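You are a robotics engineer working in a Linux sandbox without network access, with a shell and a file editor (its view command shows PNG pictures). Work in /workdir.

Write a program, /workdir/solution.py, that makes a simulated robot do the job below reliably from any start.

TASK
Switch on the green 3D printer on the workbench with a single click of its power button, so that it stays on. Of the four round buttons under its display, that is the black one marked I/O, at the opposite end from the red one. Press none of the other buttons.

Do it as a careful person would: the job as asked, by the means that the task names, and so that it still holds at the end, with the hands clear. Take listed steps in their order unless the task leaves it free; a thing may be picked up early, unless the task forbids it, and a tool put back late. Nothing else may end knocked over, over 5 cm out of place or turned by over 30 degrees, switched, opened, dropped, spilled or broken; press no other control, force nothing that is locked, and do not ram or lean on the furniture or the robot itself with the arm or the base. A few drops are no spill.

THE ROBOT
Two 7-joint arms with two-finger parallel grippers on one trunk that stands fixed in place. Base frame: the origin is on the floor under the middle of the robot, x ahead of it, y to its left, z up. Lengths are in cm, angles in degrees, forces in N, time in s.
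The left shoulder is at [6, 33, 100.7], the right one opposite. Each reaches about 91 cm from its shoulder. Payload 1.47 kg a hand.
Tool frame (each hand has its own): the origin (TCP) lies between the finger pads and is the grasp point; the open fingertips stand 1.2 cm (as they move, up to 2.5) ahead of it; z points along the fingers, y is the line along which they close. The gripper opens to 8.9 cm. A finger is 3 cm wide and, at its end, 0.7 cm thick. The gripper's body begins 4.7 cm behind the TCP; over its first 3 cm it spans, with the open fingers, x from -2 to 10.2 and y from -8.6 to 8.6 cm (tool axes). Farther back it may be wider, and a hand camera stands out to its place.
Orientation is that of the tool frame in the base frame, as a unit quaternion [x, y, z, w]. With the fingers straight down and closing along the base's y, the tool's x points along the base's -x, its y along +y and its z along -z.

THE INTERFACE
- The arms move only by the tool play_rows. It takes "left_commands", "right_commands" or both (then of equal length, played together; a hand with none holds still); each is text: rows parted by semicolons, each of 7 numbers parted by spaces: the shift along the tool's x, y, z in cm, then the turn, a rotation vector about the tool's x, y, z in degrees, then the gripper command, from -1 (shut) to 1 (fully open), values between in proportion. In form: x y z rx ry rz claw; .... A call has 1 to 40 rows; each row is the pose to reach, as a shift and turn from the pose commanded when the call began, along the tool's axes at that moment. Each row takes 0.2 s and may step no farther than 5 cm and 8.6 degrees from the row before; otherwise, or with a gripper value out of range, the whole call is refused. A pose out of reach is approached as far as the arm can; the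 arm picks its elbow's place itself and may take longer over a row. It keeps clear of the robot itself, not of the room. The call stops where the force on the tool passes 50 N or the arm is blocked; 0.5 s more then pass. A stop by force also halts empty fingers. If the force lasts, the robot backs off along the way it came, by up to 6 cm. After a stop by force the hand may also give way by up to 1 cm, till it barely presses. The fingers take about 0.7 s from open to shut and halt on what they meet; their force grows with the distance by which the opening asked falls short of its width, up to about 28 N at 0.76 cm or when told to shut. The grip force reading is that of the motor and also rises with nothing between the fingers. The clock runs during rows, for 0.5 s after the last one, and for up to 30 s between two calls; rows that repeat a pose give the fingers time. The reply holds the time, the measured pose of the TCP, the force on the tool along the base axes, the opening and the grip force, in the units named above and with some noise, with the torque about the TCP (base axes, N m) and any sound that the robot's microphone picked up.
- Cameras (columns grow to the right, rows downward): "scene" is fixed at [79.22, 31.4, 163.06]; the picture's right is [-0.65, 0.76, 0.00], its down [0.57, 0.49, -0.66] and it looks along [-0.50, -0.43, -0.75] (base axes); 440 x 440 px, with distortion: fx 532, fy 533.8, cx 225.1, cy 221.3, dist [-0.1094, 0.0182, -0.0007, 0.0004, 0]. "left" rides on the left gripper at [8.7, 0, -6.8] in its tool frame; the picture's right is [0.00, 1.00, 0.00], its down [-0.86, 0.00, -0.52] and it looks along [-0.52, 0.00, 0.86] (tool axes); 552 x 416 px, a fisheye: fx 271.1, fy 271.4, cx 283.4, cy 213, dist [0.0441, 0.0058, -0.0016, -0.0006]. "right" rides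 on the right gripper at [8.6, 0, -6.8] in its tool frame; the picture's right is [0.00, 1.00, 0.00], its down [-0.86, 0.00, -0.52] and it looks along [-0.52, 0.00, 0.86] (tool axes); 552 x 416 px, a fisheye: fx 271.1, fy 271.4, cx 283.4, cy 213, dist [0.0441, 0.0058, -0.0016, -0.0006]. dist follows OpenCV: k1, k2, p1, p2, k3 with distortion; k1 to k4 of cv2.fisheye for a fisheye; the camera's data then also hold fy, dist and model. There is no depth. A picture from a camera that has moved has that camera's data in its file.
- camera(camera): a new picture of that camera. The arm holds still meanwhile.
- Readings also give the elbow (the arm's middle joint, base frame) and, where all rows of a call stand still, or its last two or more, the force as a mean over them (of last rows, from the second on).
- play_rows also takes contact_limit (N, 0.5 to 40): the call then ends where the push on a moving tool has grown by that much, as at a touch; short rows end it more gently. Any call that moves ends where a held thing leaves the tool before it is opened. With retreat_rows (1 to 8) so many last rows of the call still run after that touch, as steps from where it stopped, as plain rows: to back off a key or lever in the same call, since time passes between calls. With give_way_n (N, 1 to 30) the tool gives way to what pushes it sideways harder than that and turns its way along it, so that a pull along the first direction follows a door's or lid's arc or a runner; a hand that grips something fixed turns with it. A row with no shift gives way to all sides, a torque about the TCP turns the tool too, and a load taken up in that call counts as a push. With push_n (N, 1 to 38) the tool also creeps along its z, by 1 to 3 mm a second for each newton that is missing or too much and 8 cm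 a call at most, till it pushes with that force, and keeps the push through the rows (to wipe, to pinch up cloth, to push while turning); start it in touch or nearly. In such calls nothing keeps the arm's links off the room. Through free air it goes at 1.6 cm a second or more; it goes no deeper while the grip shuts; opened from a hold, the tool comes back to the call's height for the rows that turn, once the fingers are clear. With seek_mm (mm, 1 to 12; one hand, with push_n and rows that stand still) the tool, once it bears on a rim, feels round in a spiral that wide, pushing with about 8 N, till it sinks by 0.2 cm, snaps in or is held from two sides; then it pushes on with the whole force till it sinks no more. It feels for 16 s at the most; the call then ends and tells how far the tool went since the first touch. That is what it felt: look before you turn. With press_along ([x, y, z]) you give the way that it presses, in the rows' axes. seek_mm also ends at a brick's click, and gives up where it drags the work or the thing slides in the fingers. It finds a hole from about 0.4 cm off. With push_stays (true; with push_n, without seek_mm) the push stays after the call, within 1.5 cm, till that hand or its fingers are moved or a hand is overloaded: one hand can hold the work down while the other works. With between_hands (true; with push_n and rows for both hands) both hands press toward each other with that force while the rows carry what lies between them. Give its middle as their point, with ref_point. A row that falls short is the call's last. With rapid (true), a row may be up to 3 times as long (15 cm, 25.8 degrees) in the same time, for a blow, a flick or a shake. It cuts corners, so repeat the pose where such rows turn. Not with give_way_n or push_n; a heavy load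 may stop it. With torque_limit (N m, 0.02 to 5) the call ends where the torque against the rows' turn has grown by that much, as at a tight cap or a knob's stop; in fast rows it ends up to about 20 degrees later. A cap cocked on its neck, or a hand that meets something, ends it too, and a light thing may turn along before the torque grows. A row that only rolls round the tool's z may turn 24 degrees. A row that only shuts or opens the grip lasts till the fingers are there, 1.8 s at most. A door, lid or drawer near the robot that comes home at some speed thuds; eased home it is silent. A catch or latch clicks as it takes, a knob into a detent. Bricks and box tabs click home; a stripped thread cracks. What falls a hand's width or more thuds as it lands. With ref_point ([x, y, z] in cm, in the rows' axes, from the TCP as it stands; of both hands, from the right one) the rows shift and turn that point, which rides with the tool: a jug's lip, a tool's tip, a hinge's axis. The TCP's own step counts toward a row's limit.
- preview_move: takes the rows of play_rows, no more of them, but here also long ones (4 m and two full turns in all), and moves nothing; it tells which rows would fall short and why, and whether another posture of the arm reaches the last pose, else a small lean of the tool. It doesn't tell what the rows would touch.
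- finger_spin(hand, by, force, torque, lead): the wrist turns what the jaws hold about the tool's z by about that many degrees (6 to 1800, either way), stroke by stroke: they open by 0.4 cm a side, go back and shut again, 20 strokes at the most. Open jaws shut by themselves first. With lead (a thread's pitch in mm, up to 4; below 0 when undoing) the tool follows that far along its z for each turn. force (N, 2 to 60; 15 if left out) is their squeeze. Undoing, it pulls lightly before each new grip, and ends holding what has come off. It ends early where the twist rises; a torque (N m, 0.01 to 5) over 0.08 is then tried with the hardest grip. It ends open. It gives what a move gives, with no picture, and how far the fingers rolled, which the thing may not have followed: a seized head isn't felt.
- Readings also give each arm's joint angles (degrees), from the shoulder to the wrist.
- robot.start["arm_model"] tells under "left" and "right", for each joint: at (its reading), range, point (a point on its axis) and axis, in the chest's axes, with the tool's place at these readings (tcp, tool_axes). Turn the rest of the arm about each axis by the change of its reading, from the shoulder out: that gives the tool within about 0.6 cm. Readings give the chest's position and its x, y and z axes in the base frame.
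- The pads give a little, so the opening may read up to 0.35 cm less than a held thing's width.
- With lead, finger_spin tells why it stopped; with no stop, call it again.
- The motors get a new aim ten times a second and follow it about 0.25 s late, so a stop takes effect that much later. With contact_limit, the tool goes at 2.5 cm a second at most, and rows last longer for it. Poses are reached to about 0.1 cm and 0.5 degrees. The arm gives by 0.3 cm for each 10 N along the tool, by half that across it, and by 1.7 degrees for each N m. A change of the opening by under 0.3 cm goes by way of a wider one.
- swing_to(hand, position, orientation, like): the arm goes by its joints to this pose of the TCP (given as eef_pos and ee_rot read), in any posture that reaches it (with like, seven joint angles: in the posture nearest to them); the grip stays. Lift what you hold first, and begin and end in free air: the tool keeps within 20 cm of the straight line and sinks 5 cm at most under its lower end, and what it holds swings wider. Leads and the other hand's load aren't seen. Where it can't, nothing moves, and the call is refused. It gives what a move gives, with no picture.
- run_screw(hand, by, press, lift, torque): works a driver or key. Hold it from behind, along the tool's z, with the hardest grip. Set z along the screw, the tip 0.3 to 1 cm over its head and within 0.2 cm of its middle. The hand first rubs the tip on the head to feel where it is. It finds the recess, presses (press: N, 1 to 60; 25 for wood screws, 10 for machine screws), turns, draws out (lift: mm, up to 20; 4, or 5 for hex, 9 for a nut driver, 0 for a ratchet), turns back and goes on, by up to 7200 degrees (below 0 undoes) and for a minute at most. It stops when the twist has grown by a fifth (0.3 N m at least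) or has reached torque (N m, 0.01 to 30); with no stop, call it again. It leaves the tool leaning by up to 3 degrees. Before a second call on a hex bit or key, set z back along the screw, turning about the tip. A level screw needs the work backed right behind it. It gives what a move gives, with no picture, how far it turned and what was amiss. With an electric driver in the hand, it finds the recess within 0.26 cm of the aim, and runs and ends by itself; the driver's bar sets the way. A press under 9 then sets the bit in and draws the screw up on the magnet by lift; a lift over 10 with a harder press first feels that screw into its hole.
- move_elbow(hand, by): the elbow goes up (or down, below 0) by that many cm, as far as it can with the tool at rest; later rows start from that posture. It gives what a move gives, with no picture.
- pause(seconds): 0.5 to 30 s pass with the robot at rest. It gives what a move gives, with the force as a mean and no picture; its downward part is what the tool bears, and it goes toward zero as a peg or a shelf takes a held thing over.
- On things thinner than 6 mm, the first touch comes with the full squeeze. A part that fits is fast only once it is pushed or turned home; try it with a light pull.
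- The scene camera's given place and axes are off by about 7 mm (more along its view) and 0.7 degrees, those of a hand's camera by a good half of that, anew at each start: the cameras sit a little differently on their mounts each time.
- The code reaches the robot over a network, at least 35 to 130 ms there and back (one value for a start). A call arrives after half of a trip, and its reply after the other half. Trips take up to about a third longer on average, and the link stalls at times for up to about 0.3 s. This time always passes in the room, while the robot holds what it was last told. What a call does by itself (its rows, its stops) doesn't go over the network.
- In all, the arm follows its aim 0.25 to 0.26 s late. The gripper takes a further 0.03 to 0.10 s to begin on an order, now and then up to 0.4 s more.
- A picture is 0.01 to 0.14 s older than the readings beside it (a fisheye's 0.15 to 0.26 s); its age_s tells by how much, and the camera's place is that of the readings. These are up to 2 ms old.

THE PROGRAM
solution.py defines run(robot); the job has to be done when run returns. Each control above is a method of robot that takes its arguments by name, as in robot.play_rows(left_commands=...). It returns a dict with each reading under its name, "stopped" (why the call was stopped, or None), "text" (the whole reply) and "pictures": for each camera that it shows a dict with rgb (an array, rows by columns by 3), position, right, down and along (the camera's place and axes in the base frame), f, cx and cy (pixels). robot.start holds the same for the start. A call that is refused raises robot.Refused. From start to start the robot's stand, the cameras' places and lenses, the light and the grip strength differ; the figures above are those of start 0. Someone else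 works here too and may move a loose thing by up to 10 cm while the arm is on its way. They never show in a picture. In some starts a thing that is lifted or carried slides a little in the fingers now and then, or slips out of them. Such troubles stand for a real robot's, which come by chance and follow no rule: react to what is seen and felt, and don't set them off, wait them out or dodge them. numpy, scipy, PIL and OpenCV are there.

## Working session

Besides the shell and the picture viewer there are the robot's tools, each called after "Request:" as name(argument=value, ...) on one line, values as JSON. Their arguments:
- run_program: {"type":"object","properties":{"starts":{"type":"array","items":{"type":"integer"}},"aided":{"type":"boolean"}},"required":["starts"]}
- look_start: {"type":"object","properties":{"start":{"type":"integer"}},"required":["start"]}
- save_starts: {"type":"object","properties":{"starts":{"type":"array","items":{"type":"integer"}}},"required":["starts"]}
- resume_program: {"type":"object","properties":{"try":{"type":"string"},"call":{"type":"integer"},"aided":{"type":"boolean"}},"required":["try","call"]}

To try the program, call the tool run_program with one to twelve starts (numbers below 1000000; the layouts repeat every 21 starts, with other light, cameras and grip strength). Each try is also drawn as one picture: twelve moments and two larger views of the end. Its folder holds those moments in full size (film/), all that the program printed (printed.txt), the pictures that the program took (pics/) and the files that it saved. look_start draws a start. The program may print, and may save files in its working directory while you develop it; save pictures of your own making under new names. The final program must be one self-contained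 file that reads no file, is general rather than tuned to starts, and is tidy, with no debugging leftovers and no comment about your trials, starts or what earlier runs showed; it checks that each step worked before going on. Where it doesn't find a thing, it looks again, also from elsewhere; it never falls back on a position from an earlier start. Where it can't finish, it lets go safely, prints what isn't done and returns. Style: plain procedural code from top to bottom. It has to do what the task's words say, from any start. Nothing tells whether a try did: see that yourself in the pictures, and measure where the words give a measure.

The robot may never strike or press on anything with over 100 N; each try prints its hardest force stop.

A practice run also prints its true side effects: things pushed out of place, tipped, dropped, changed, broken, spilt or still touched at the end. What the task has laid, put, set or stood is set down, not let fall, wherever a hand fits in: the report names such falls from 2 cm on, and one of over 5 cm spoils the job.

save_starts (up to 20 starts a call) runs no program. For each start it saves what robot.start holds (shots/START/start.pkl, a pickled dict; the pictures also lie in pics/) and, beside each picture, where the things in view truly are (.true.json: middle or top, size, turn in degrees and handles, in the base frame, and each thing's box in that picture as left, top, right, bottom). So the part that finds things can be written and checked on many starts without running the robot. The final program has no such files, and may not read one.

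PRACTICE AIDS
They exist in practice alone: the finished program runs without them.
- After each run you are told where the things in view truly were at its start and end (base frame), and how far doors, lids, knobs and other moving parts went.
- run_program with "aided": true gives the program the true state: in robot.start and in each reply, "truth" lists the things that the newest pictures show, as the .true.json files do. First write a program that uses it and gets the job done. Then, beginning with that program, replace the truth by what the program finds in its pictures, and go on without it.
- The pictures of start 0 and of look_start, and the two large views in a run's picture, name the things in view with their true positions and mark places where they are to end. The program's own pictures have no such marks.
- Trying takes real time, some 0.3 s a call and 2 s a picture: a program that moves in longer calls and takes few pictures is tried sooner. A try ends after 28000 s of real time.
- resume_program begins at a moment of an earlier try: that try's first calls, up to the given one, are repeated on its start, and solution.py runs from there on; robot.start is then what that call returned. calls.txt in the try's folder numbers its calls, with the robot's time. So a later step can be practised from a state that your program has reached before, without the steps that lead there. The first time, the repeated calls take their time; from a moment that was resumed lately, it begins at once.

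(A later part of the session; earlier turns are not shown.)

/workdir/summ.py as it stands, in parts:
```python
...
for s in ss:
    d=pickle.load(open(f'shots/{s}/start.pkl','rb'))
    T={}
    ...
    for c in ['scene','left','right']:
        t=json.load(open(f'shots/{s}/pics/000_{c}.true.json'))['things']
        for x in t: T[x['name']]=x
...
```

```bash
cd /workdir; ls -R runs/003_start0; cat runs/003_start0/calls.txt | cut -c1-200; grep -v '^left' runs/003_start0/printed.txt | cut -c1-330 | head -120
```

```text
runs/003_start0:
calls.txt
film
film.png
log.pkl
pics
printed.txt
solution.py

runs/003_start0/film:
00_0s.png
01_0s.png
02_5s.png
03_5s.png
04_5s.png
05_10s.png
06_10s.png
07_14s.png
08_14s.png
09_14s.png
10_17s.png
11_17s.png

runs/003_start0/pics:
000_left.json
000_left.png
000_right.json
000_right.png
000_scene.json
000_scene.png
003_right.json
003_right.png
007_right.json
007_right.png
010_right.json
010_right.png
013_right.json
013_right.png
016_right.json
016_right.png
020_right.json
020_right.png
024_right.json
024_right.png
025_scene.json
025_scene.png
026_left.json
026_left.png
029_right.json
029_right.png
1 0.1 s preview_move
2 3.2 s play_rows
3 3.2 s camera
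4 3.3 s preview_move
5 5.0 s play_rows
6 5.1 s camera
7 5.1 s preview_move
8 6.7 s play_rows
9 6.7 s camera
10 6.8 s preview_move
11 8.3 s play_rows
12 8.3 s camera
13 8.4 s preview_move
14 9.9 s play_rows
15 10.0 s camera
16 10.1 s preview_move
17 11.4 s play_rows
18 11.4 s camera
19 13.0 s pause
20 13.0 s preview_move
21 14.4 s play_rows
22 14.4 s camera
23 14.5 s camera
24 14.5 s camera
25 14.6 s preview_move
26 16.5 s play_rows
27 16.6 s camera
[[-0.82619875 -0.07124705  0.55885552]
 [-0.0590142   0.9974587   0.03991825]
 [-0.56027936  0.         -0.82830371]]
{'stopped': None, 'text': 'every row is in reach', 'every row is in reach': '', 'truth': [{'name': 'filament printer power button', 'centre': [63.0, -1.8, 97.5], 'handles': [[62.9, -1.8, 97.6]], 'moves': 'slides', 'axis': [0.56, 0.04, -0.83], 'now': -0.0, 'shut_open': [0.0, 0.2]}, {'name': 'filament printer stop button', 'centre
clock: 3.2
right_eef_pos: [54.53, -2.48, 110.05]
right_ee_rot: [-0.033, 0.955, 0.012, 0.293]
right_force: [-0.2, -0.4, 1.0]
right_mean force: [0.3, 0.44, -0.08]
right_wrist_torque: [0.01, -0.02, -0.02]
right_grip_width: 8.88
right_grip_force: 0.1
right_joint angles: [68.5, -3.2, -30.2, 109.7, -27.3, 46.9, -131.9]
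right_elbow: [9.58, -31.09, 130.02]
right joints allow a turn about the tool's z of: [300.0, -40.0]
chest position: [0.0, -0.0, 100.69]
chest axes: [[1.0, 0.0, 0.0], [0.0, 1.0, 0.0], [0.0, 0.0, 1.0]] ['stopped', 'text', 'clock', 'left_eef_pos', 'left_ee_rot', 'left_force', 'left_mean force', 'left_wrist_torque', 'left_grip_width', 'left_grip_force', 'left_joint angles', 'left_elbow', 'right_eef_pos', 'right_ee_rot', 'right_force', 'right_mean force', 'right_wris
taken ['stopped', 'text', 'taken', 'truth', 'pictures']
{'stopped': None, 'text': 'every row is in reach', 'every row is in reach': '', 'truth': [{'name': 'filament printer power button', 'centre': [63.0, -1.8, 97.5], 'handles': [[62.9, -1.8, 97.6]], 'moves': 'slides', 'axis': [0.56, 0.04, -0.83], 'now': -0.0, 'shut_open': [0.0, 0.2]}, {'name': 'filament printer print button', 'centr
clock: 5.0
right_eef_pos: [59.39, -7.07, 103.32]
right_ee_rot: [-0.034, 0.955, 0.008, 0.294]
right_force: [-0.3, -1.1, 0.5]
right_mean force: [0.23, 0.13, 0.43]
right_wrist_torque: [0.01, 0.01, -0.01]
right_grip_width: 8.88
right_grip_force: 0.0
right_joint angles: [62.7, 2.8, -34.3, 115.7, -23.3, 32.7, -138.7]
right_elbow: [11.24, -29.21, 129.62]
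right joints allow a turn about the tool's z of: [360.0, -30.0]
chest position: [0.0, -0.0, 100.69]
chest axes: [[1.0, 0.0, 0.0], [0.0, 1.0, 0.0], [0.0, 0.0, 1.0]] ['stopped', 'text', 'clock', 'left_eef_pos', 'left_ee_rot', 'left_force', 'left_mean force', 'left_wrist_torque', 'left_grip_width', 'left_grip_force', 'left_joint angles', 'left_elbow', 'right_eef_pos', 'right_ee_rot', 'right_force', 'right_mean force', 'right_wris
taken ['stopped', 'text', 'taken', 'truth', 'pictures']
{'stopped': None, 'text': 'every row is in reach', 'every row is in reach': '', 'truth': [{'name': 'filament printer power button', 'centre': [63.0, -1.8, 97.5], 'handles': [[62.9, -1.8, 97.6]], 'moves': 'slides', 'axis': [0.56, 0.04, -0.83], 'now': -0.0, 'shut_open': [0.0, 0.2]}, {'name': 'filament printer purge button', 'centr
clock: 6.7
right_eef_pos: [64.3, -6.58, 106.9]
right_ee_rot: [-0.033, 0.956, 0.012, 0.291]
right_force: [-0.6, -0.6, 0.3]
right_mean force: [0.27, -0.21, 0.18]
right_wrist_torque: [-0.02, 0.01, 0.03]
right_grip_width: 8.88
right_grip_force: 0.1
right_joint angles: [61.4, 11.6, -37.0, 101.6, -8.9, 37.9, -151.5]
right_elbow: [13.25, -25.82, 128.61]
right joints allow a turn about the tool's z of: [360.0, -20.0]
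chest position: [0.0, -0.0, 100.69]
chest axes: [[1.0, 0.0, 0.0], [0.0, 1.0, 0.0], [0.0, 0.0, 1.0]] ['stopped', 'text', 'clock', 'left_eef_pos', 'left_ee_rot', 'left_force', 'left_mean force', 'left_wrist_torque', 'left_grip_width', 'left_grip_force', 'left_joint angles', 'left_elbow', 'right_eef_pos', 'right_ee_rot', 'right_force', 'right_mean force', 'right_wris
taken ['stopped', 'text', 'taken', 'truth', 'pictures']
{'stopped': None, 'text': 'every row is in reach', 'every row is in reach': '', 'truth': [{'name': 'filament printer power button', 'centre': [63.0, -1.8, 97.5], 'handles': [[62.9, -1.8, 97.6]], 'moves': 'slides', 'axis': [0.56, 0.04, -0.83], 'now': -0.0, 'shut_open': [0.0, 0.2]}, {'name': 'filament printer print button', 'centr
clock: 8.3
right_eef_pos: [64.91, -1.78, 105.13]
right_ee_rot: [-0.035, 0.956, 0.008, 0.292]
right_force: [-0.1, 0.5, -0.1]
right_mean force: [-0.19, 0.0, 0.15]
right_wrist_torque: [0.0, 0.0, 0.0]
right_grip_width: 8.88
right_grip_force: 0.1
right_joint angles: [61.3, 18.5, -34.4, 95.8, -7.4, 38.3, -148.5]
right_elbow: [15.14, -22.89, 126.88]
right joints allow a turn about the tool's z of: [360.0, -30.0]
chest position: [0.0, -0.0, 100.69]
chest axes: [[1.0, 0.0, 0.0], [0.0, 1.0, 0.0], [0.0, 0.0, 1.0]] ['stopped', 'text', 'clock', 'left_eef_pos', 'left_ee_rot', 'left_force', 'left_mean force', 'left_wrist_torque', 'left_grip_width', 'left_grip_force', 'left_joint angles', 'left_elbow', 'right_eef_pos', 'right_ee_rot', 'right_force', 'right_mean force', 'right_wris
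taken ['stopped', 'text', 'taken', 'truth', 'pictures']
{'stopped': None, 'text': 'every row is in reach', 'every row is in reach': '', 'truth': [{'name': 'filament printer power button', 'centre': [63.0, -1.8, 97.5], 'handles': [[62.9, -1.8, 97.6]], 'moves': 'slides', 'axis': [0.56, 0.04, -0.83], 'now': -0.0, 'shut_open': [0.0, 0.2]}, {'name': 'filament printer print button', 'centr
clock: 9.9
right_eef_pos: [60.12, -1.92, 101.61]
right_ee_rot: [-0.034, 0.955, 0.011, 0.296]
right_force: [-0.2, -0.3, -0.3]
right_mean force: [-0.11, 0.65, -0.54]
right_wrist_torque: [0.02, -0.02, 0.01]
right_grip_width: 8.88
right_grip_force: 0.1
right_joint angles: [67.6, 11.3, -36.5, 110.0, -18.0, 31.6, -137.7]
right_elbow: [12.85, -25.16, 128.67]
right joints allow a turn about the tool's z of: [360.0, -40.0]
chest position: [0.0, -0.0, 100.69]
chest axes: [[1.0, 0.0, 0.0], [0.0, 1.0, 0.0], [0.0, 0.0, 1.0]] ['stopped', 'text', 'clock', 'left_eef_pos', 'left_ee_rot', 'left_force', 'left_mean force', 'left_wrist_torque', 'left_grip_width', 'left_grip_force', 'left_joint angles', 'left_elbow', 'right_eef_pos', 'right_ee_rot', 'right_force', 'right_mean force', 'right_wris
taken ['stopped', 'text', 'taken', 'truth', 'pictures']
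{'stopped': None, 'text': 'every row is in reach', 'every row is in reach': '', 'truth': [{'name': 'filament printer power button', 'centre': [63.0, -1.8, 97.5], 'handles': [[62.9, -1.8, 97.6]], 'moves': 'slides', 'axis': [0.56, 0.04, -0.83], 'now': -0.0, 'shut_open': [0.0, 0.2]}, {'name': 'filament printer print button', 'centr
clock: 11.4
right_eef_pos: [60.17, -2.01, 101.75]
right_ee_rot: [-0.034, 0.956, 0.013, 0.292]
right_force: [0.0, 1.0, -0.3]
right_mean force: [0.17, 0.01, 0.11]
right_wrist_torque: [0.01, -0.04, -0.02]
right_grip_width: 0.01
right_grip_force: 17.3
right_joint angles: [67.1, 11.3, -36.2, 109.6, -17.0, 32.1, -138.6]
right_elbow: [12.69, -25.17, 128.78]
right joints allow a turn about the tool's z of: [360.0, -40.0]
chest position: [0.0, -0.0, 100.69]
chest axes: [[1.0, 0.0, 0.0], [0.0, 1.0, 0.0], [0.0, 0.0, 1.0]] ['stopped', 'text', 'clock', 'left_eef_pos', 'left_ee_rot', 'left_force', 'left_mean force', 'left_wrist_torque', 'left_grip_width', 'left_grip_force', 'left_joint angles', 'left_elbow', 'right_eef_pos', 'right_ee_rot', 'right_force', 'right_mean force', 'right_wris
taken ['stopped', 'text', 'taken', 'truth', 'pictures']
clock: 13.0
right_eef_pos: [60.18, -2.02, 101.75]
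right_ee_rot: [-0.034, 0.956, 0.013, 0.292]
right_force: [-0.4, -0.4, -0.3]
right_mean force: [-0.15, 0.02, 0.18]
right_wrist_torque: [0.02, 0.0, 0.02]
right_grip_width: 0.01
right_grip_force: 17.6
right_joint angles: [67.1, 11.3, -36.2, 109.6, -17.0, 32.1, -138.7]
right_elbow: [12.69, -25.17, 128.78]
chest position: [0.0, -0.0, 100.69]
chest axes: [[1.0, 0.0, 0.0], [0.0, 1.0, 0.0], [0.0, 0.0, 1.0]]
{'stopped': None, 'text': 'every row is in reach', 'every row is in reach': '', 'truth': [{'name': 'filament printer power button', 'centre': [63.0, -1.8, 97.5], 'handles': [[62.9, -1.8, 97.6]], 'moves': 'slides', 'axis': [0.56, 0.04, -0.83], 'now': -0.0, 'shut_open': [0.0, 0.2]}, {'name': 'filament printer print button', 'centr
clock: 14.4
right_eef_pos: [60.94, -2.06, 100.48]
right_ee_rot: [-0.034, 0.955, 0.008, 0.294]
right_force: [0.1, -0.2, 0.8]
right_mean force: [0.03, 0.11, -0.11]
right_wrist_torque: [-0.01, 0.02, -0.03]
right_grip_width: 0.01
right_grip_force: 17.3
right_joint angles: [66.0, 13.5, -35.8, 109.4, -16.3, 30.3, -139.1]
right_elbow: [13.26, -24.43, 128.26]
right joints allow a turn about the tool's z of: [360.0, -40.0]
chest position: [0.0, -0.0, 100.69]
chest axes: [[1.0, 0.0, 0.0], [0.0, 1.0, 0.0], [0.0, 0.0, 1.0]] ['stopped', 'text', 'clock', 'left_eef_pos', 'left_ee_rot', 'left_force', 'left_mean force', 'left_wrist_torque', 'left_grip_width', 'left_grip_force', 'left_joint angles', 'left_elbow', 'right_eef_pos', 'right_ee_rot', 'right_force', 'right_mean force', 'right_wris
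taken ['stopped', 'text', 'taken', 'truth', 'pictures']
```

View /workdir/runs/003_start0/film.png

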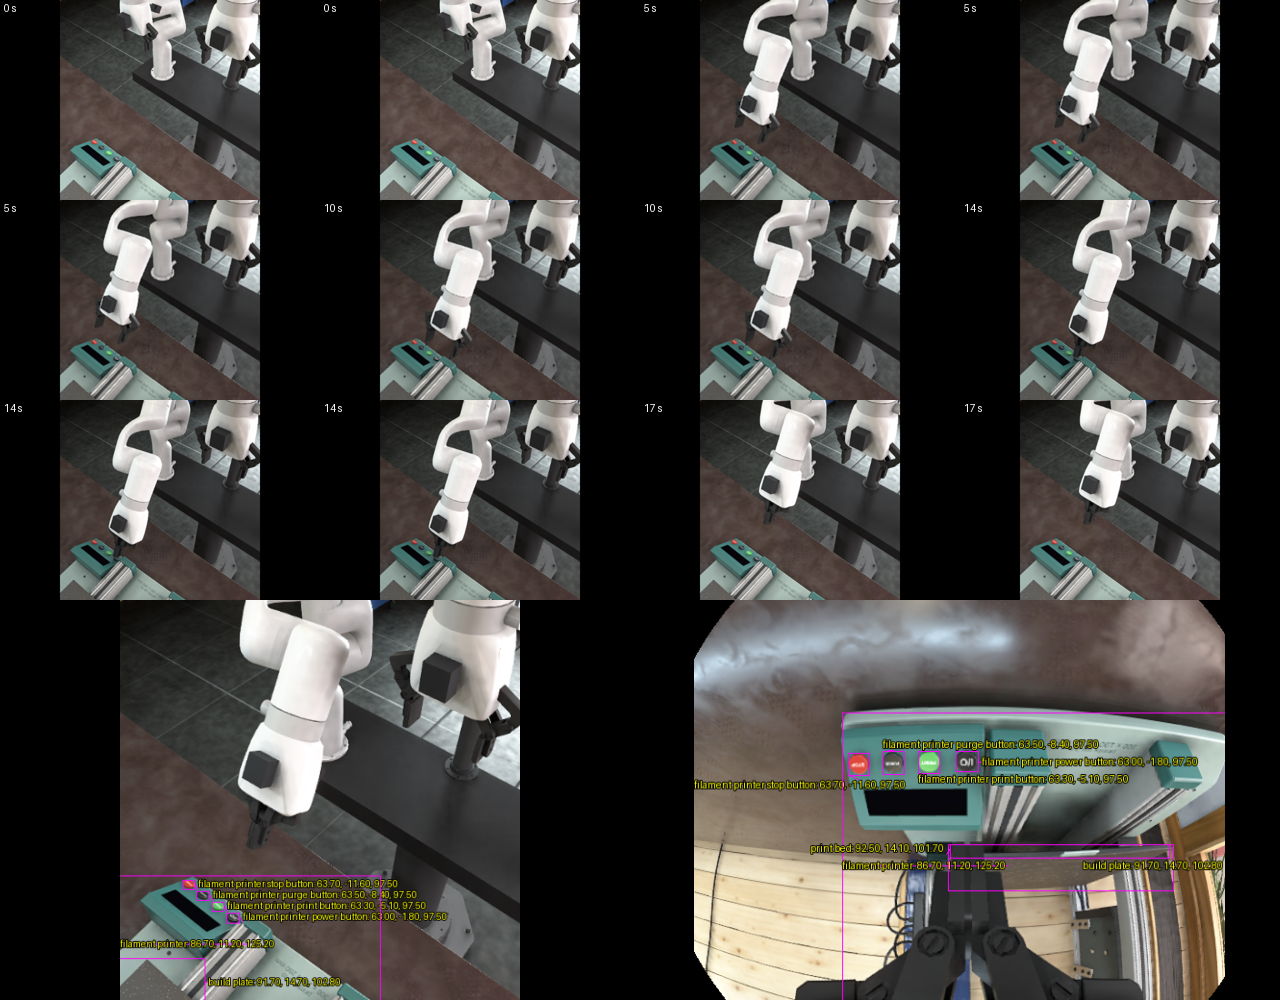

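```bash
cd /workdir; python -c "
import cv2,numpy as np
p='runs/003_start0/pics/'
ims=[cv2.imread(p+f'{n:03d}_right.png') for n in [3,7,10,13,16,24]]
cv2.imwrite('pics/a.png',np.vstack([np.hstack(ims[:3]),np.hstack(ims[3:])]))
cv2.imwrite('pics/b.png',cv2.resize(ims[1][110:300,130:450],None,fx=4,fy=4,interpolation=cv2.INTER_CUBIC))
"; cat runs/003_start0/pics/0{03,07,24}_right.json
```

```text
{"position": [43.56, -3.32, 110.78], "right": [-0.0724, 0.9973, 0.0038], "down": [0.419, 0.027, 0.9076], "along": [0.9051, 0.0673, -0.4199], "f": 271.1, "cx": 283.4, "cy": 213.0, "fy": 271.4, "dist": [0.0441, 0.0058, -0.0016, -0.0006], "model": "fisheye", "age_s": 0.206}{"position": [48.43, -7.88, 103.98], "right": [-0.0706, 0.9974, -0.0046], "down": [0.4163, 0.0336, 0.9086], "along": [0.9065, 0.0622, -0.4176], "f": 271.1, "cx": 283.4, "cy": 213.0, "fy": 271.4, "dist": [0.0441, 0.0058, -0.0016, -0.0006], "model": "fisheye", "age_s": 0.227}{"position": [50.0, -2.86, 101.18], "right": [-0.0718, 0.9975, -0.0044], "down": [0.4166, 0.034, 0.9085], "along": [0.9063, 0.0634, -0.418], "f": 271.1, "cx": 283.4, "cy": 213.0, "fy": 271.4, "dist": [0.0441, 0.0058, -0.0016, -0.0006], "model": "fisheye", "age_s": 0.237}
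```

View /workdir/pics/a.png

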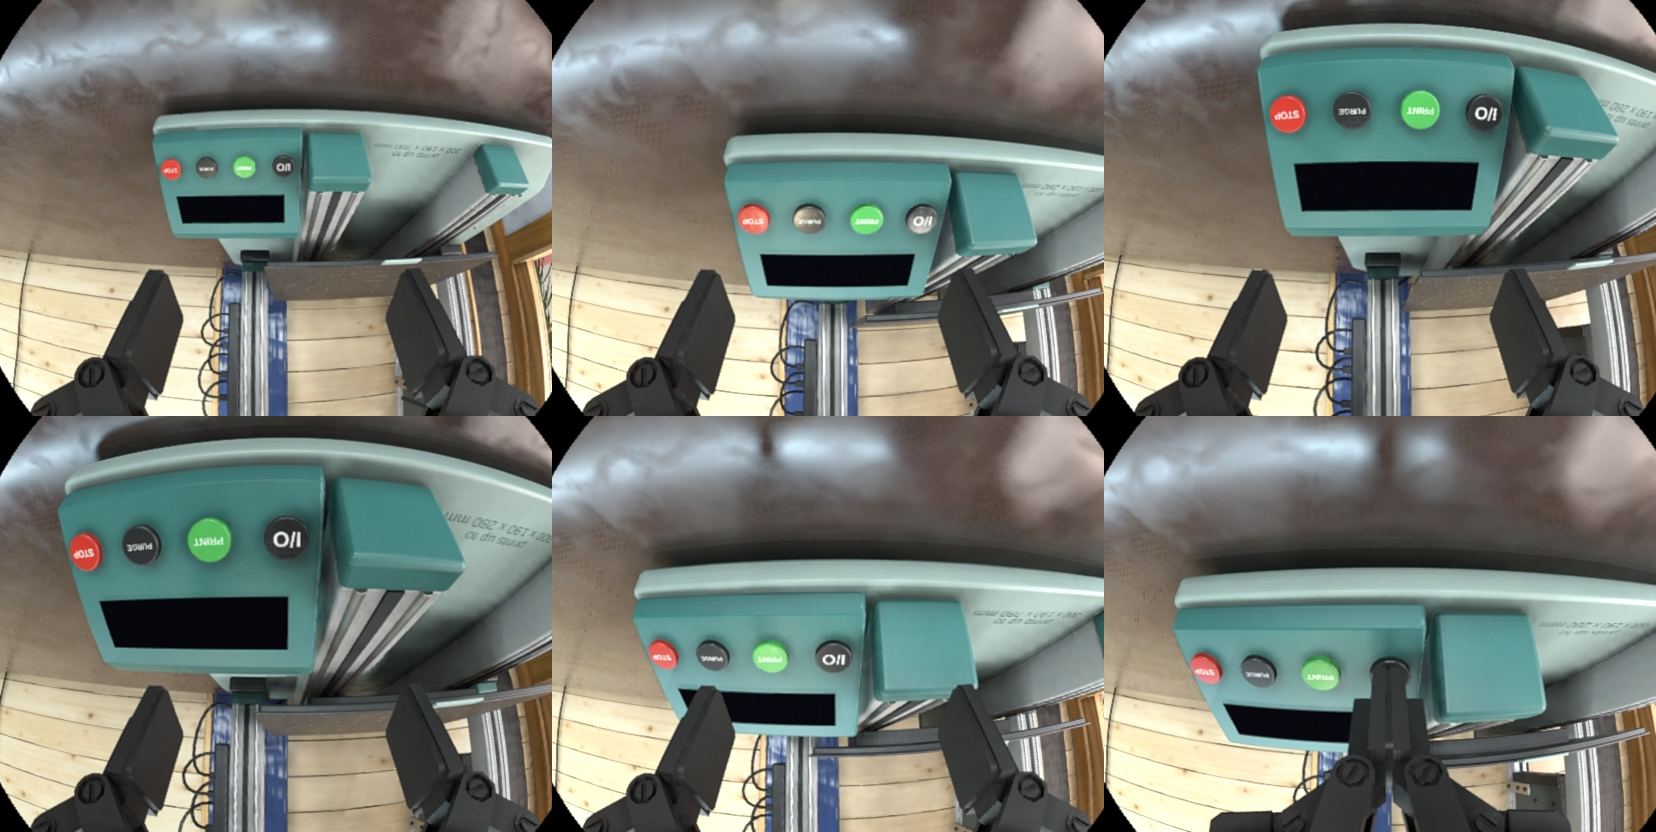

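View /workdir/pics/b.png

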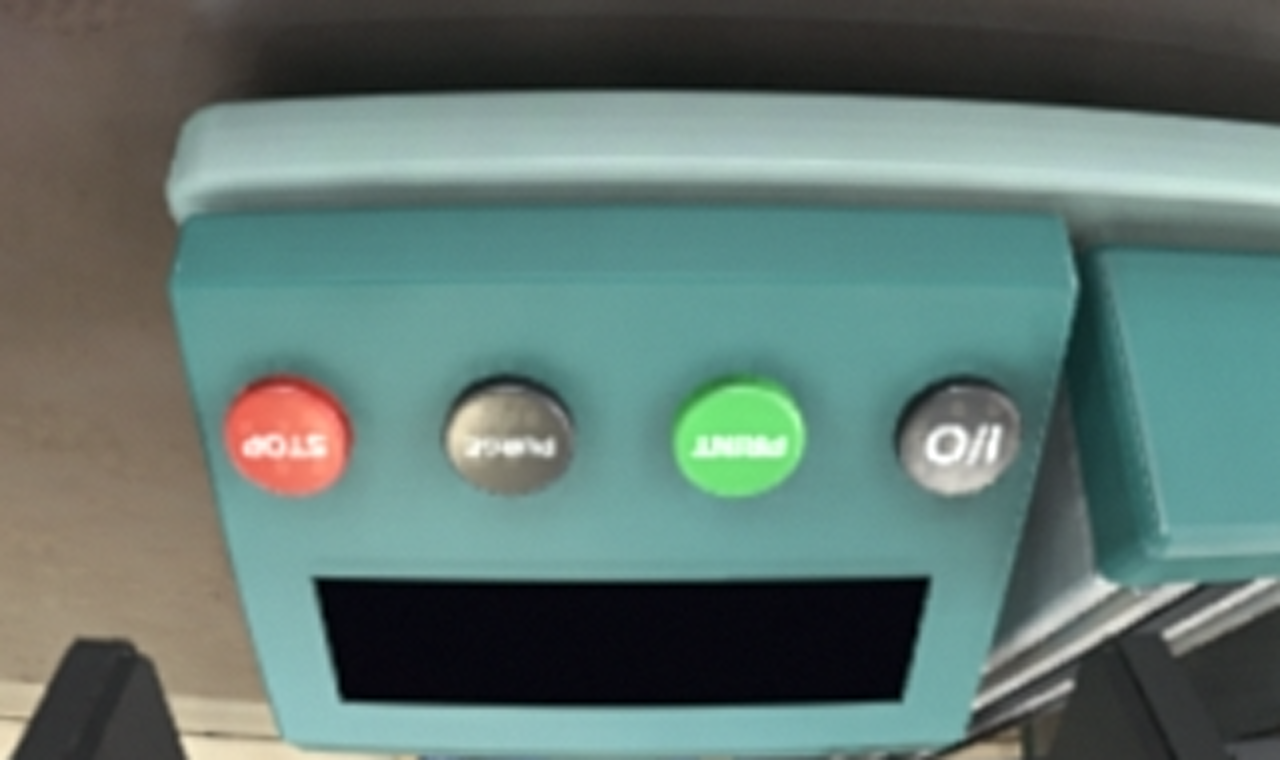

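```bash
cd /workdir; cat > solution.py <<'E'
import numpy as np, pickle
from scipy.spatial.transform import Rotation as Rot

def rows_to(p0,R0,p1,R1,claw,step=2.5,turn=6):
    d=R0.T@(p1-p0); rv=Rot.from_matrix(R0.T@R1).as_rotvec(degrees=True)
    n=int(max(np.linalg.norm(d)/step,np.linalg.norm(rv)/turn,1))+1
    return ";".join(" ".join(f"{v:.4f}" for v in [*(d*min(k,n)/n),*(rv*min(k,n)/n),claw]) for k in range(1,n+3))
def run(robot):
    s=robot.start
    T={t['name']:t for t in s['truth']}
    b=T['filament printer power button']
    P=np.array(b['handles'][0]); z=np.array(b['axis']); z/=np.linalg.norm(z)
    y=np.cross([0,0,1],z); y/=np.linalg.norm(y); x=np.cross(y,z)
    R=np.c_[x,y,z]
    base=set(s.keys())|{'left_mean force','right_mean force',"right joints allow a turn about the tool's z of"}
    def show():
        print(s['clock'],np.round(R.T@(np.array(s['right_eef_pos'])-P),2),np.round(R.T@np.array(s.get('right_mean force',s['right_force'])),1),s['right_wrist_torque'],s['stopped'],{k:v for k,v in s.items() if k not in base},[t['now'] for t in s['truth'] if 'power' in t['name']])
    def go(p,R,claw):
        nonlocal s
        rows=rows_to(np.array(s['right_eef_pos']),Rot.from_quat(s['right_ee_rot']).as_matrix(),p,R,claw)
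        s=robot.play_rows(right_commands=rows); show()
    go(P-15*z,R,-1)
    go(P-5*z,R,-1)
    go(P-3.1*z,R,-1)
    for k in range(24):
        s=robot.play_rows(right_commands=";".join(["0 0 0.06 0 0 0 -1"]*4)); show()
        if np.linalg.norm(s['right_force'])>14: break
    robot.camera(camera='right')
    go(P-15*z,R,-1)
    print(s['text'])
    robot.camera(camera='right')
    s=robot.pause(seconds=5); show()
    robot.camera(camera='right')
E
```

```text
(no output)
```

Request:
run_program(starts=[0], aided=true)

```text
start 0: the program ran to its end; ended at 47 s after 32 calls; force stops 0; side effects: none; picture: runs/004_start0/film.png
truly, at the start (base frame, cm): filament printer power button middle [63.0, -1.8, 97.5], slid to -0.0 (shut 0.0, open 0.2); filament printer stop button middle [63.7, -11.6, 97.5], slid to -0.0 (shut 0.0, open 0.2); filament printer purge button middle [63.5, -8.4, 97.5], slid to -0.0 (shut 0.0, open 0.2); filament printer print button middle [63.3, -5.1, 97.5], slid to -0.0 (shut 0.0, open 0.2)
truly, at the end (base frame, cm): filament printer power button middle [63.0, -1.8, 97.5], slid to -0.0 (shut 0.0, open 0.2); filament printer print button middle [63.3, -5.1, 97.5], slid to -0.0 (shut 0.0, open 0.2); filament printer purge button middle [63.5, -8.4, 97.5], slid to -0.0 (shut 0.0, open 0.2); filament printer stop button middle [63.7, -11.6, 97.5], slid to -0.0 (shut 0.0, open 0.2); filament printer middle [86.7, 11.2, 125.2], turned -86.0 degrees; build plate middle [91.7, 14.7, 102.8], turned -86.0 degrees; print bed middle [92.5, 14.1, 101.7], slid to 0.0 (shut 0.0, open 20.0)
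truly, parts that move: filament printer power button slides from 0 (shut) to 2 (open) mm: -0 at the start, -0 to 2 on the way, -0 at the end; filament printer stop button slides from 0 (shut) to 2 (open) mm: -0 at the start, -0 to -0 on the way, -0 at the end; filament printer purge button slides from 0 (shut) to 2 (open) mm: -0 at the start, -0 to -0 on the way, -0 at the end; filament printer print button slides from 0 (shut) to 2 (open) mm: -0 at the start, -0 to -0 on the way, -0 at the end; print bed slides from 0 (shut) to 200 (open) mm: 0 at the start, 0 to 0 on the way, 0 at the end
.3] [-0.02, 0.01, -0.01] None {} [-0.0]
14.3 [ 0.01  0.04 -2.88] [0.1 0.2 0.1] [-0.02, -0.01, -0.02] None {} [-0.0]
15.7 [ 0.01  0.04 -2.88] [-0.1 -0.1  0.4] [-0.02, 0.02, -0.02] None {} [-0.0]
17.1 [ 0.04  0.09 -2.73] [-0.2 -0.3  0.3] [-0.02, 0.01, 0.01] None {} [-0.0]
18.4 [ 0.03  0.1  -2.73] [ 0.1 -0.1  0.1] [0.0, 0.02, 0.0] None {} [-0.0]
19.8 [ 0.02  0.17 -2.61] [-0.1 -0.2  0. ] [0.01, -0.01, 0.03] None {} [-0.0]
21.1 [ 0.02  0.17 -2.61] [-0.1  0.3  0.1] [-0.02, -0.03, 0.02] None {} [-0.0]
22.5 [ 0.01  0.06 -2.5 ] [ 0.4 -0.   0.1] [0.0, 0.0, -0.01] None {} [-0.0]
23.8 [ 0.01  0.06 -2.5 ] [ 0.2 -0.3  0.4] [-0.02, 0.0, 0.04] None {} [-0.0]
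25.2 [-0.01  0.09 -2.41] [ 0.2 -0.8 -1.3] [-0.01, 0.02, -0.01] None {} [0.04]
26.5 [ 0.02  0.11 -2.38] [-1.   0.  -1.4] [-0.01, 0.02, 0.01] None {} [0.07]
27.9 [ 0.01  0.13 -2.31] [ 0.4 -0.4 -2.1] [0.02, 0.03, -0.04] None {'heard': 'click'} [0.13]
29.2 [ 0.01  0.14 -2.25] [ 1.6 -0.  -3. ] [0.02, 0.05, 0.02] None {} [0.2]
30.6 [ 0.01  0.14 -2.25] [ 1.5 -0.2 -2.9] [0.0, 0.04, -0.01] None {} [0.2]
31.9 [ 0.    0.14 -2.25] [ 2.3 -0.7 -4.2] [0.0, 0.03, -0.01] None {} [0.2]
33.3 [ 0.01  0.14 -2.24] [ 2.2 -0.9 -5.9] [-0.02, 0.08, 0.0] None {} [0.2]
34.6 [-0.    0.15 -2.24] [ 3.9 -2.3 -7.7] [-0.09, 0.07, -0.05] None {} [0.2]
36.0 [-0.    0.15 -2.24] [ 4.1 -2.6 -9. ] [-0.05, 0.05, -0.03] None {} [0.2]
37.3 [-0.01  0.15 -2.24] [ 4.6 -1.9 -9.6] [-0.04, 0.08, 0.0] None {} [0.2]
38.7 [-0.01  0.15 -2.23] [  4.3  -2.3 -11.2] [-0.04, 0.07, -0.03] None {} [0.2]
40.9 [  0.04   0.02 -14.67] [ 0.4 -0.5 -0.2] [-0.03, 0.04, 0.01] None {} [-0.0]
clock: 40.9
left_eef_pos: [36.71, 13.62, 125.42]
left_ee_rot: [0.0, 1.0, 0.0, 0.0]
left_force: [-0.2, -0.2, 0.4]
left_mean force: [0.1, 0.38, -0.03]
left_wrist_torque: [-0.01, 0.03, -0.01]
left_grip_width: 8.88
left_grip_force: 0.1
left_joint angles: [53.1, -11.5, -16.5, 79.7, -3.5, 111.3, -144.4]
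left_elbow: [6.44, 34.34, 130.4]
right_eef_pos: [54.67, -2.37, 109.73]
right_ee_rot: [-0.035, 0.955, 0.008, 0.293]
right_force: [0.3, 0.6, -0.1]
right_mean force: [-0.35, -0.5, -0.07]
right_wrist_torque: [-0.03, 0.04, 0.01]
right_grip_width: 0.0
right_grip_force: 19.6
right_joint angles: [68.8, -2.5, -30.6, 109.4, -27.5, 46.9, -131.8]
right_elbow: [9.9, -31.05, 129.9]
right joints allow a turn about the tool's z of: [300.0, -40.0]
chest position: [0.0, -0.0, 100.69]
chest axes: [[1.0, 0.0, 0.0], [0.0, 1.0, 0.0], [0.0, 0.0, 1.0]]
46.5 [  0.03   0.02 -14.65] [ 0.1  0.  -0.1] [0.01, 0.02, 0.0] None {} [-0.0]
```

```bash
cd /workdir; ls runs/004_start0/pics; head -12 runs/004_start0/printed.txt; python -c "
import cv2,numpy as np,glob
ims=[cv2.imread(f) for f in sorted(glob.glob('runs/004_start0/pics/*right.png'))[1:]]
cv2.imwrite('pics/a.png',np.hstack(ims))
"
```

```text
000_left.json
000_left.png
000_right.json
000_right.png
000_scene.json
000_scene.png
035_right.json
035_right.png
037_right.json
037_right.png
040_right.json
040_right.png
3.2 [ -0.05  -0.13 -14.97] [-0.2  0.4  0.3] [0.01, -0.02, -0.02] None {} [-0.0]
4.9 [ 0.01 -0.   -4.91] [-0.2 -0.1  0.5] [-0.04, 0.02, 0.0] None {} [-0.0]
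6.3 [-0.02  0.06 -3.2 ] [ 0.2  0.3 -0.1] [0.01, 0.03, -0.01] None {} [-0.0]
7.6 [-0.03  0.06 -3.2 ] [-0.  -0.4  0.2] [0.01, 0.02, 0.04] None {} [-0.0]
9.0 [-0.01  0.12 -3.06] [ 0.1 -0.2 -0.3] [0.0, 0.0, 0.0] None {} [-0.0]
10.3 [-0.01  0.12 -3.06] [-0.  -0.2 -0.3] [0.03, 0.0, -0.03] None {} [-0.0]
11.7 [ 0.02  0.11 -3.  ] [-0.2 -0.3  0.2] [-0.02, -0.02, -0.01] None {} [-0.0]
13.0 [ 0.01  0.04 -2.88] [0.2 0.1 0.3] [-0.02, 0.01, -0.01] None {} [-0.0]
14.3 [ 0.01  0.04 -2.88] [0.1 0.2 0.1] [-0.02, -0.01, -0.02] None {} [-0.0]
15.7 [ 0.01  0.04 -2.88] [-0.1 -0.1  0.4] [-0.02, 0.02, -0.02] None {} [-0.0]
17.1 [ 0.04  0.09 -2.73] [-0.2 -0.3  0.3] [-0.02, 0.01, 0.01] None {} [-0.0]
18.4 [ 0.03  0.1  -2.73] [ 0.1 -0.1  0.1] [0.0, 0.02, 0.0] None {} [-0.0]
```

View /workdir/pics/a.png

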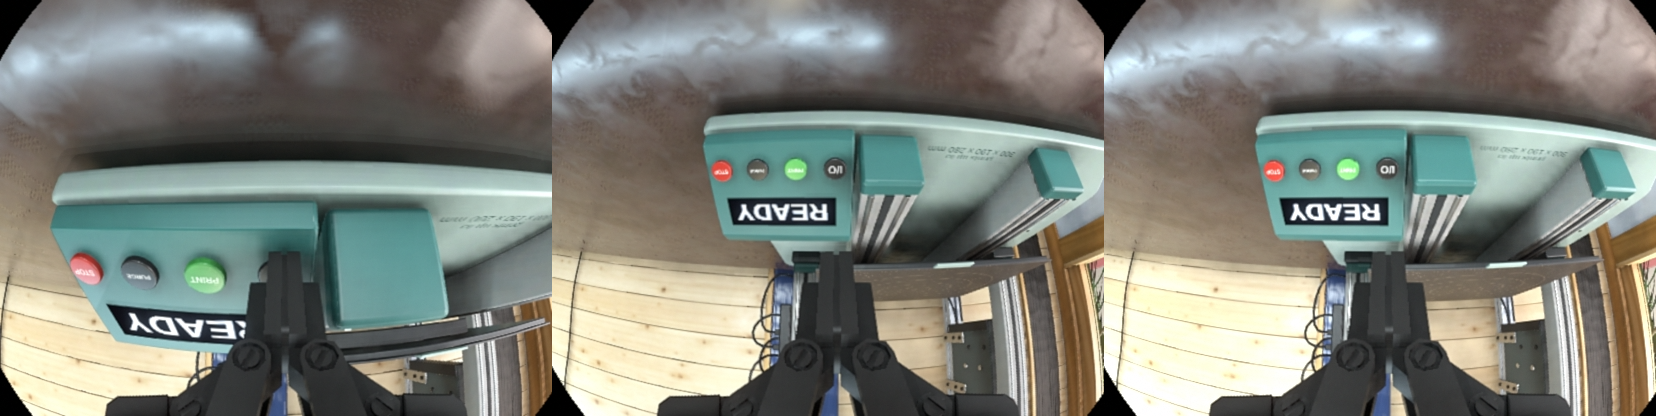

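Request:
save_starts(starts=[21,22,23,24,25,26,27,28,29,30,31,32,33,34,35,36,37,38,39,40])

```text
shots/21: start.pkl, pics/000_scene.true.json, pics/000_right.true.json, pics/000_left.true.json
shots/22: start.pkl, pics/000_scene.true.json, pics/000_right.true.json, pics/000_left.true.json
shots/23: start.pkl, pics/000_scene.true.json, pics/000_right.true.json, pics/000_left.true.json
shots/24: start.pkl, pics/000_scene.true.json, pics/000_right.true.json, pics/000_left.true.json
shots/25: start.pkl, pics/000_scene.true.json, pics/000_right.true.json, pics/000_left.true.json
shots/26: start.pkl, pics/000_scene.true.json, pics/000_right.true.json, pics/000_left.true.json
shots/27: start.pkl, pics/000_scene.true.json, pics/000_right.true.json, pics/000_left.true.json
shots/28: start.pkl, pics/000_scene.true.json, pics/000_right.true.json, pics/000_left.true.json
shots/29: start.pkl, pics/000_scene.true.json, pics/000_right.true.json, pics/000_left.true.json
shots/30: start.pkl, pics/000_scene.true.json, pics/000_right.true.json, pics/000_left.true.json
shots/31: start.pkl, pics/000_scene.true.json, pics/000_right.true.json, pics/000_left.true.json
shots/32: start.pkl, pics/000_scene.true.json, pics/000_right.true.json, pics/000_left.true.json
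shots/33: start.pkl, pics/000_scene.true.json, pics/000_right.true.json, pics/000_left.true.json
shots/34: start.pkl, pics/000_scene.true.json, pics/000_right.true.json, pics/000_left.true.json
shots/35: start.pkl, pics/000_scene.true.json, pics/000_right.true.json, pics/000_left.true.json
shots/36: start.pkl, pics/000_scene.true.json, pics/000_right.true.json, pics/000_left.true.json
shots/37: start.pkl, pics/000_scene.true.json, pics/000_right.true.json, pics/000_left.true.json
shots/38: start.pkl, pics/000_scene.true.json, pics/000_right.true.json, pics/000_left.true.json
shots/39: start.pkl, pics/000_scene.true.json, pics/000_right.true.json, pics/000_left.true.json
shots/40: start.pkl, pics/000_scene.true.json, pics/000_right.true.json, pics/000_left.true.json
```

Request:
save_starts(starts=[41,42,43,44,45,46,47,48,49,50,51,52,53,54,55,56,57,58,59,60])

```text
shots/41: start.pkl, pics/000_scene.true.json, pics/000_right.true.json, pics/000_left.true.json
shots/42: start.pkl, pics/000_scene.true.json, pics/000_right.true.json, pics/000_left.true.json
shots/43: start.pkl, pics/000_scene.true.json, pics/000_right.true.json, pics/000_left.true.json
shots/44: start.pkl, pics/000_scene.true.json, pics/000_right.true.json, pics/000_left.true.json
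shots/45: start.pkl, pics/000_scene.true.json, pics/000_right.true.json, pics/000_left.true.json
shots/46: start.pkl, pics/000_scene.true.json, pics/000_right.true.json, pics/000_left.true.json
shots/47: start.pkl, pics/000_scene.true.json, pics/000_right.true.json, pics/000_left.true.json
shots/48: start.pkl, pics/000_scene.true.json, pics/000_right.true.json, pics/000_left.true.json
shots/49: start.pkl, pics/000_scene.true.json, pics/000_right.true.json, pics/000_left.true.json
shots/50: start.pkl, pics/000_scene.true.json, pics/000_right.true.json, pics/000_left.true.json
shots/51: start.pkl, pics/000_scene.true.json, pics/000_right.true.json, pics/000_left.true.json
shots/52: start.pkl, pics/000_scene.true.json, pics/000_right.true.json, pics/000_left.true.json
shots/53: start.pkl, pics/000_scene.true.json, pics/000_right.true.json, pics/000_left.true.json
shots/54: start.pkl, pics/000_scene.true.json, pics/000_right.true.json, pics/000_left.true.json
shots/55: start.pkl, pics/000_scene.true.json, pics/000_right.true.json, pics/000_left.true.json
shots/56: start.pkl, pics/000_scene.true.json, pics/000_right.true.json, pics/000_left.true.json
shots/57: start.pkl, pics/000_scene.true.json, pics/000_right.true.json, pics/000_left.true.json
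shots/58: start.pkl, pics/000_scene.true.json, pics/000_right.true.json, pics/000_left.true.json
shots/59: start.pkl, pics/000_scene.true.json, pics/000_right.true.json, pics/000_left.true.json
shots/60: start.pkl, pics/000_scene.true.json, pics/000_right.true.json, pics/000_left.true.json
```

```bash
cd /workdir; cat > stats.py <<'E'
import pickle,json,os,numpy as np,cv2
from scipy.spatial.transform import Rotation as Rot
np.set_printoptions(precision=2,suppress=True,linewidth=200)
ss=sorted(int(s) for s in os.listdir('shots'))
tiles={'scene':[],'right':[]}
for s in ss:
    d=pickle.load(open(f'shots/{s}/start.pkl','rb'))
    R=Rot.from_quat(d['right_ee_rot']).as_matrix(); p=d['pictures']['right']
    t=json.load(open(f'shots/{s}/pics/000_right.true.json'))['things']
    if s%4==0: print(s,R.T@(p['position']-d['right_eef_pos']),R.T@p['along'],p['f'],p['cx'],p['cy'],p['rgb'].shape,d['pictures']['scene']['f'],d['right_ee_rot'],t[0]['centre'])
    for c in tiles:
        t=json.load(open(f'shots/{s}/pics/000_{c}.true.json'))['things']
        b=[x['box'] for x in t if 'box' in x and 'button' in x['name']]
        if not b: print('none',s,c); tiles[c].append(np.zeros((160,160,3),np.uint8)); continue
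        b=np.array(b); m=(b[:,:2].min(0)+b[:,2:].max(0))/2
        im=cv2.getRectSubPix(d['pictures'][c]['rgb'],(110,110),tuple(map(float,m)))
        im=cv2.resize(im,(160,160),interpolation=cv2.INTER_CUBIC); cv2.putText(im,str(s),(2,14),0,.5,(255,255,0),1); tiles[c].append(im)
for c,t in tiles.items():
    t=t[:60]
    cv2.imwrite(f'pics/tiles_{c}.png',np.vstack([np.hstack(t[k:k+10]) for k in range(0,60,10)])[...,::-1])
E
python stats.py
```

```text
0 [ 8.68 -0.03 -6.73] [-0.52 -0.    0.86] 271.1 283.4 213.0 (416, 552, 3) 532.0 [0.0, 1.0, 0.0, 0.0] [63.0, -1.8, 97.5]
4 [ 8.63  0.08 -6.69] [-0.52 -0.    0.86] 271.1 283.4 213.0 (416, 552, 3) 532.0 [0.0, 1.0, 0.0, 0.0] [68.0, -1.8, 97.5]
8 [ 8.67  0.1  -6.73] [-0.52 -0.    0.86] 271.1 283.4 213.0 (416, 552, 3) 501.4 [0.0, 1.0, 0.0, 0.0] [68.0, -6.8, 97.5]
12 [ 8.61  0.08 -6.67] [-0.52 -0.    0.86] 271.1 283.4 213.0 (416, 552, 3) 532.0 [0.0, 1.0, 0.0, 0.0] [68.0, -1.8, 97.5]
16 [ 8.59  0.01 -6.72] [-0.52 -0.    0.86] 271.1 283.4 213.0 (416, 552, 3) 532.0 [0.0, 1.0, 0.0, 0.0] [68.0, -1.8, 97.5]
20 [ 8.74  0.01 -6.71] [-0.52  0.    0.86] 271.1 283.4 213.0 (416, 552, 3) 532.0 [0.0, 1.0, 0.0, 0.0] [68.0, -6.8, 97.5]
24 [ 8.58  0.01 -6.74] [-0.52 -0.    0.86] 271.1 283.4 213.0 (416, 552, 3) 532.0 [0.0, 1.0, 0.0, 0.0] [63.0, -1.8, 97.5]
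28 [ 8.61  0.04 -6.71] [-0.52 -0.    0.86] 271.1 283.4 213.0 (416, 552, 3) 508.1 [0.0, 1.0, 0.001, 0.0] [68.0, -1.8, 97.5]
32 [ 8.69 -0.04 -6.74] [-0.52  0.    0.86] 271.1 283.4 213.0 (416, 552, 3) 524.3 [0.0, 1.0, 0.0, 0.0] [68.0, -6.8, 97.5]
36 [ 8.66  0.04 -6.71] [-0.52 -0.    0.86] 271.1 283.4 213.0 (416, 552, 3) 474.0 [0.0, 1.0, 0.0, 0.0] [68.0, -6.8, 97.5]
40 [ 8.73 -0.01 -6.72] [-0.52  0.    0.86] 271.1 283.4 213.0 (416, 552, 3) 532.0 [0.0, 1.0, 0.0, 0.0] [68.0, -6.8, 97.5]
44 [ 8.67 -0.03 -6.72] [-0.52 -0.    0.86] 271.1 283.4 213.0 (416, 552, 3) 532.0 [0.0, 1.0, 0.0, 0.0] [68.0, -6.8, 97.5]
48 [ 8.65  0.06 -6.68] [-0.52  0.    0.86] 271.1 283.4 213.0 (416, 552, 3) 532.0 [0.0, 1.0, 0.0, 0.0] [63.0, -1.8, 97.5]
52 [ 8.66 -0.08 -6.72] [-0.52 -0.    0.86] 271.1 283.4 213.0 (416, 552, 3) 532.0 [0.0, 1.0, 0.0, 0.0] [68.0, -1.8, 97.5]
56 [ 8.61  0.01 -6.72] [-0.52  0.    0.86] 271.1 283.4 213.0 (416, 552, 3) 532.0 [0.0, 1.0, 0.0, 0.0] [68.0, -1.8, 97.5]
60 [ 8.6  -0.01 -6.69] [-0.52  0.    0.86] 271.1 283.4 213.0 (416, 552, 3) 532.0 [0.0, 1.0, 0.0, 0.0] [68.0, -1.8, 97.5]
```

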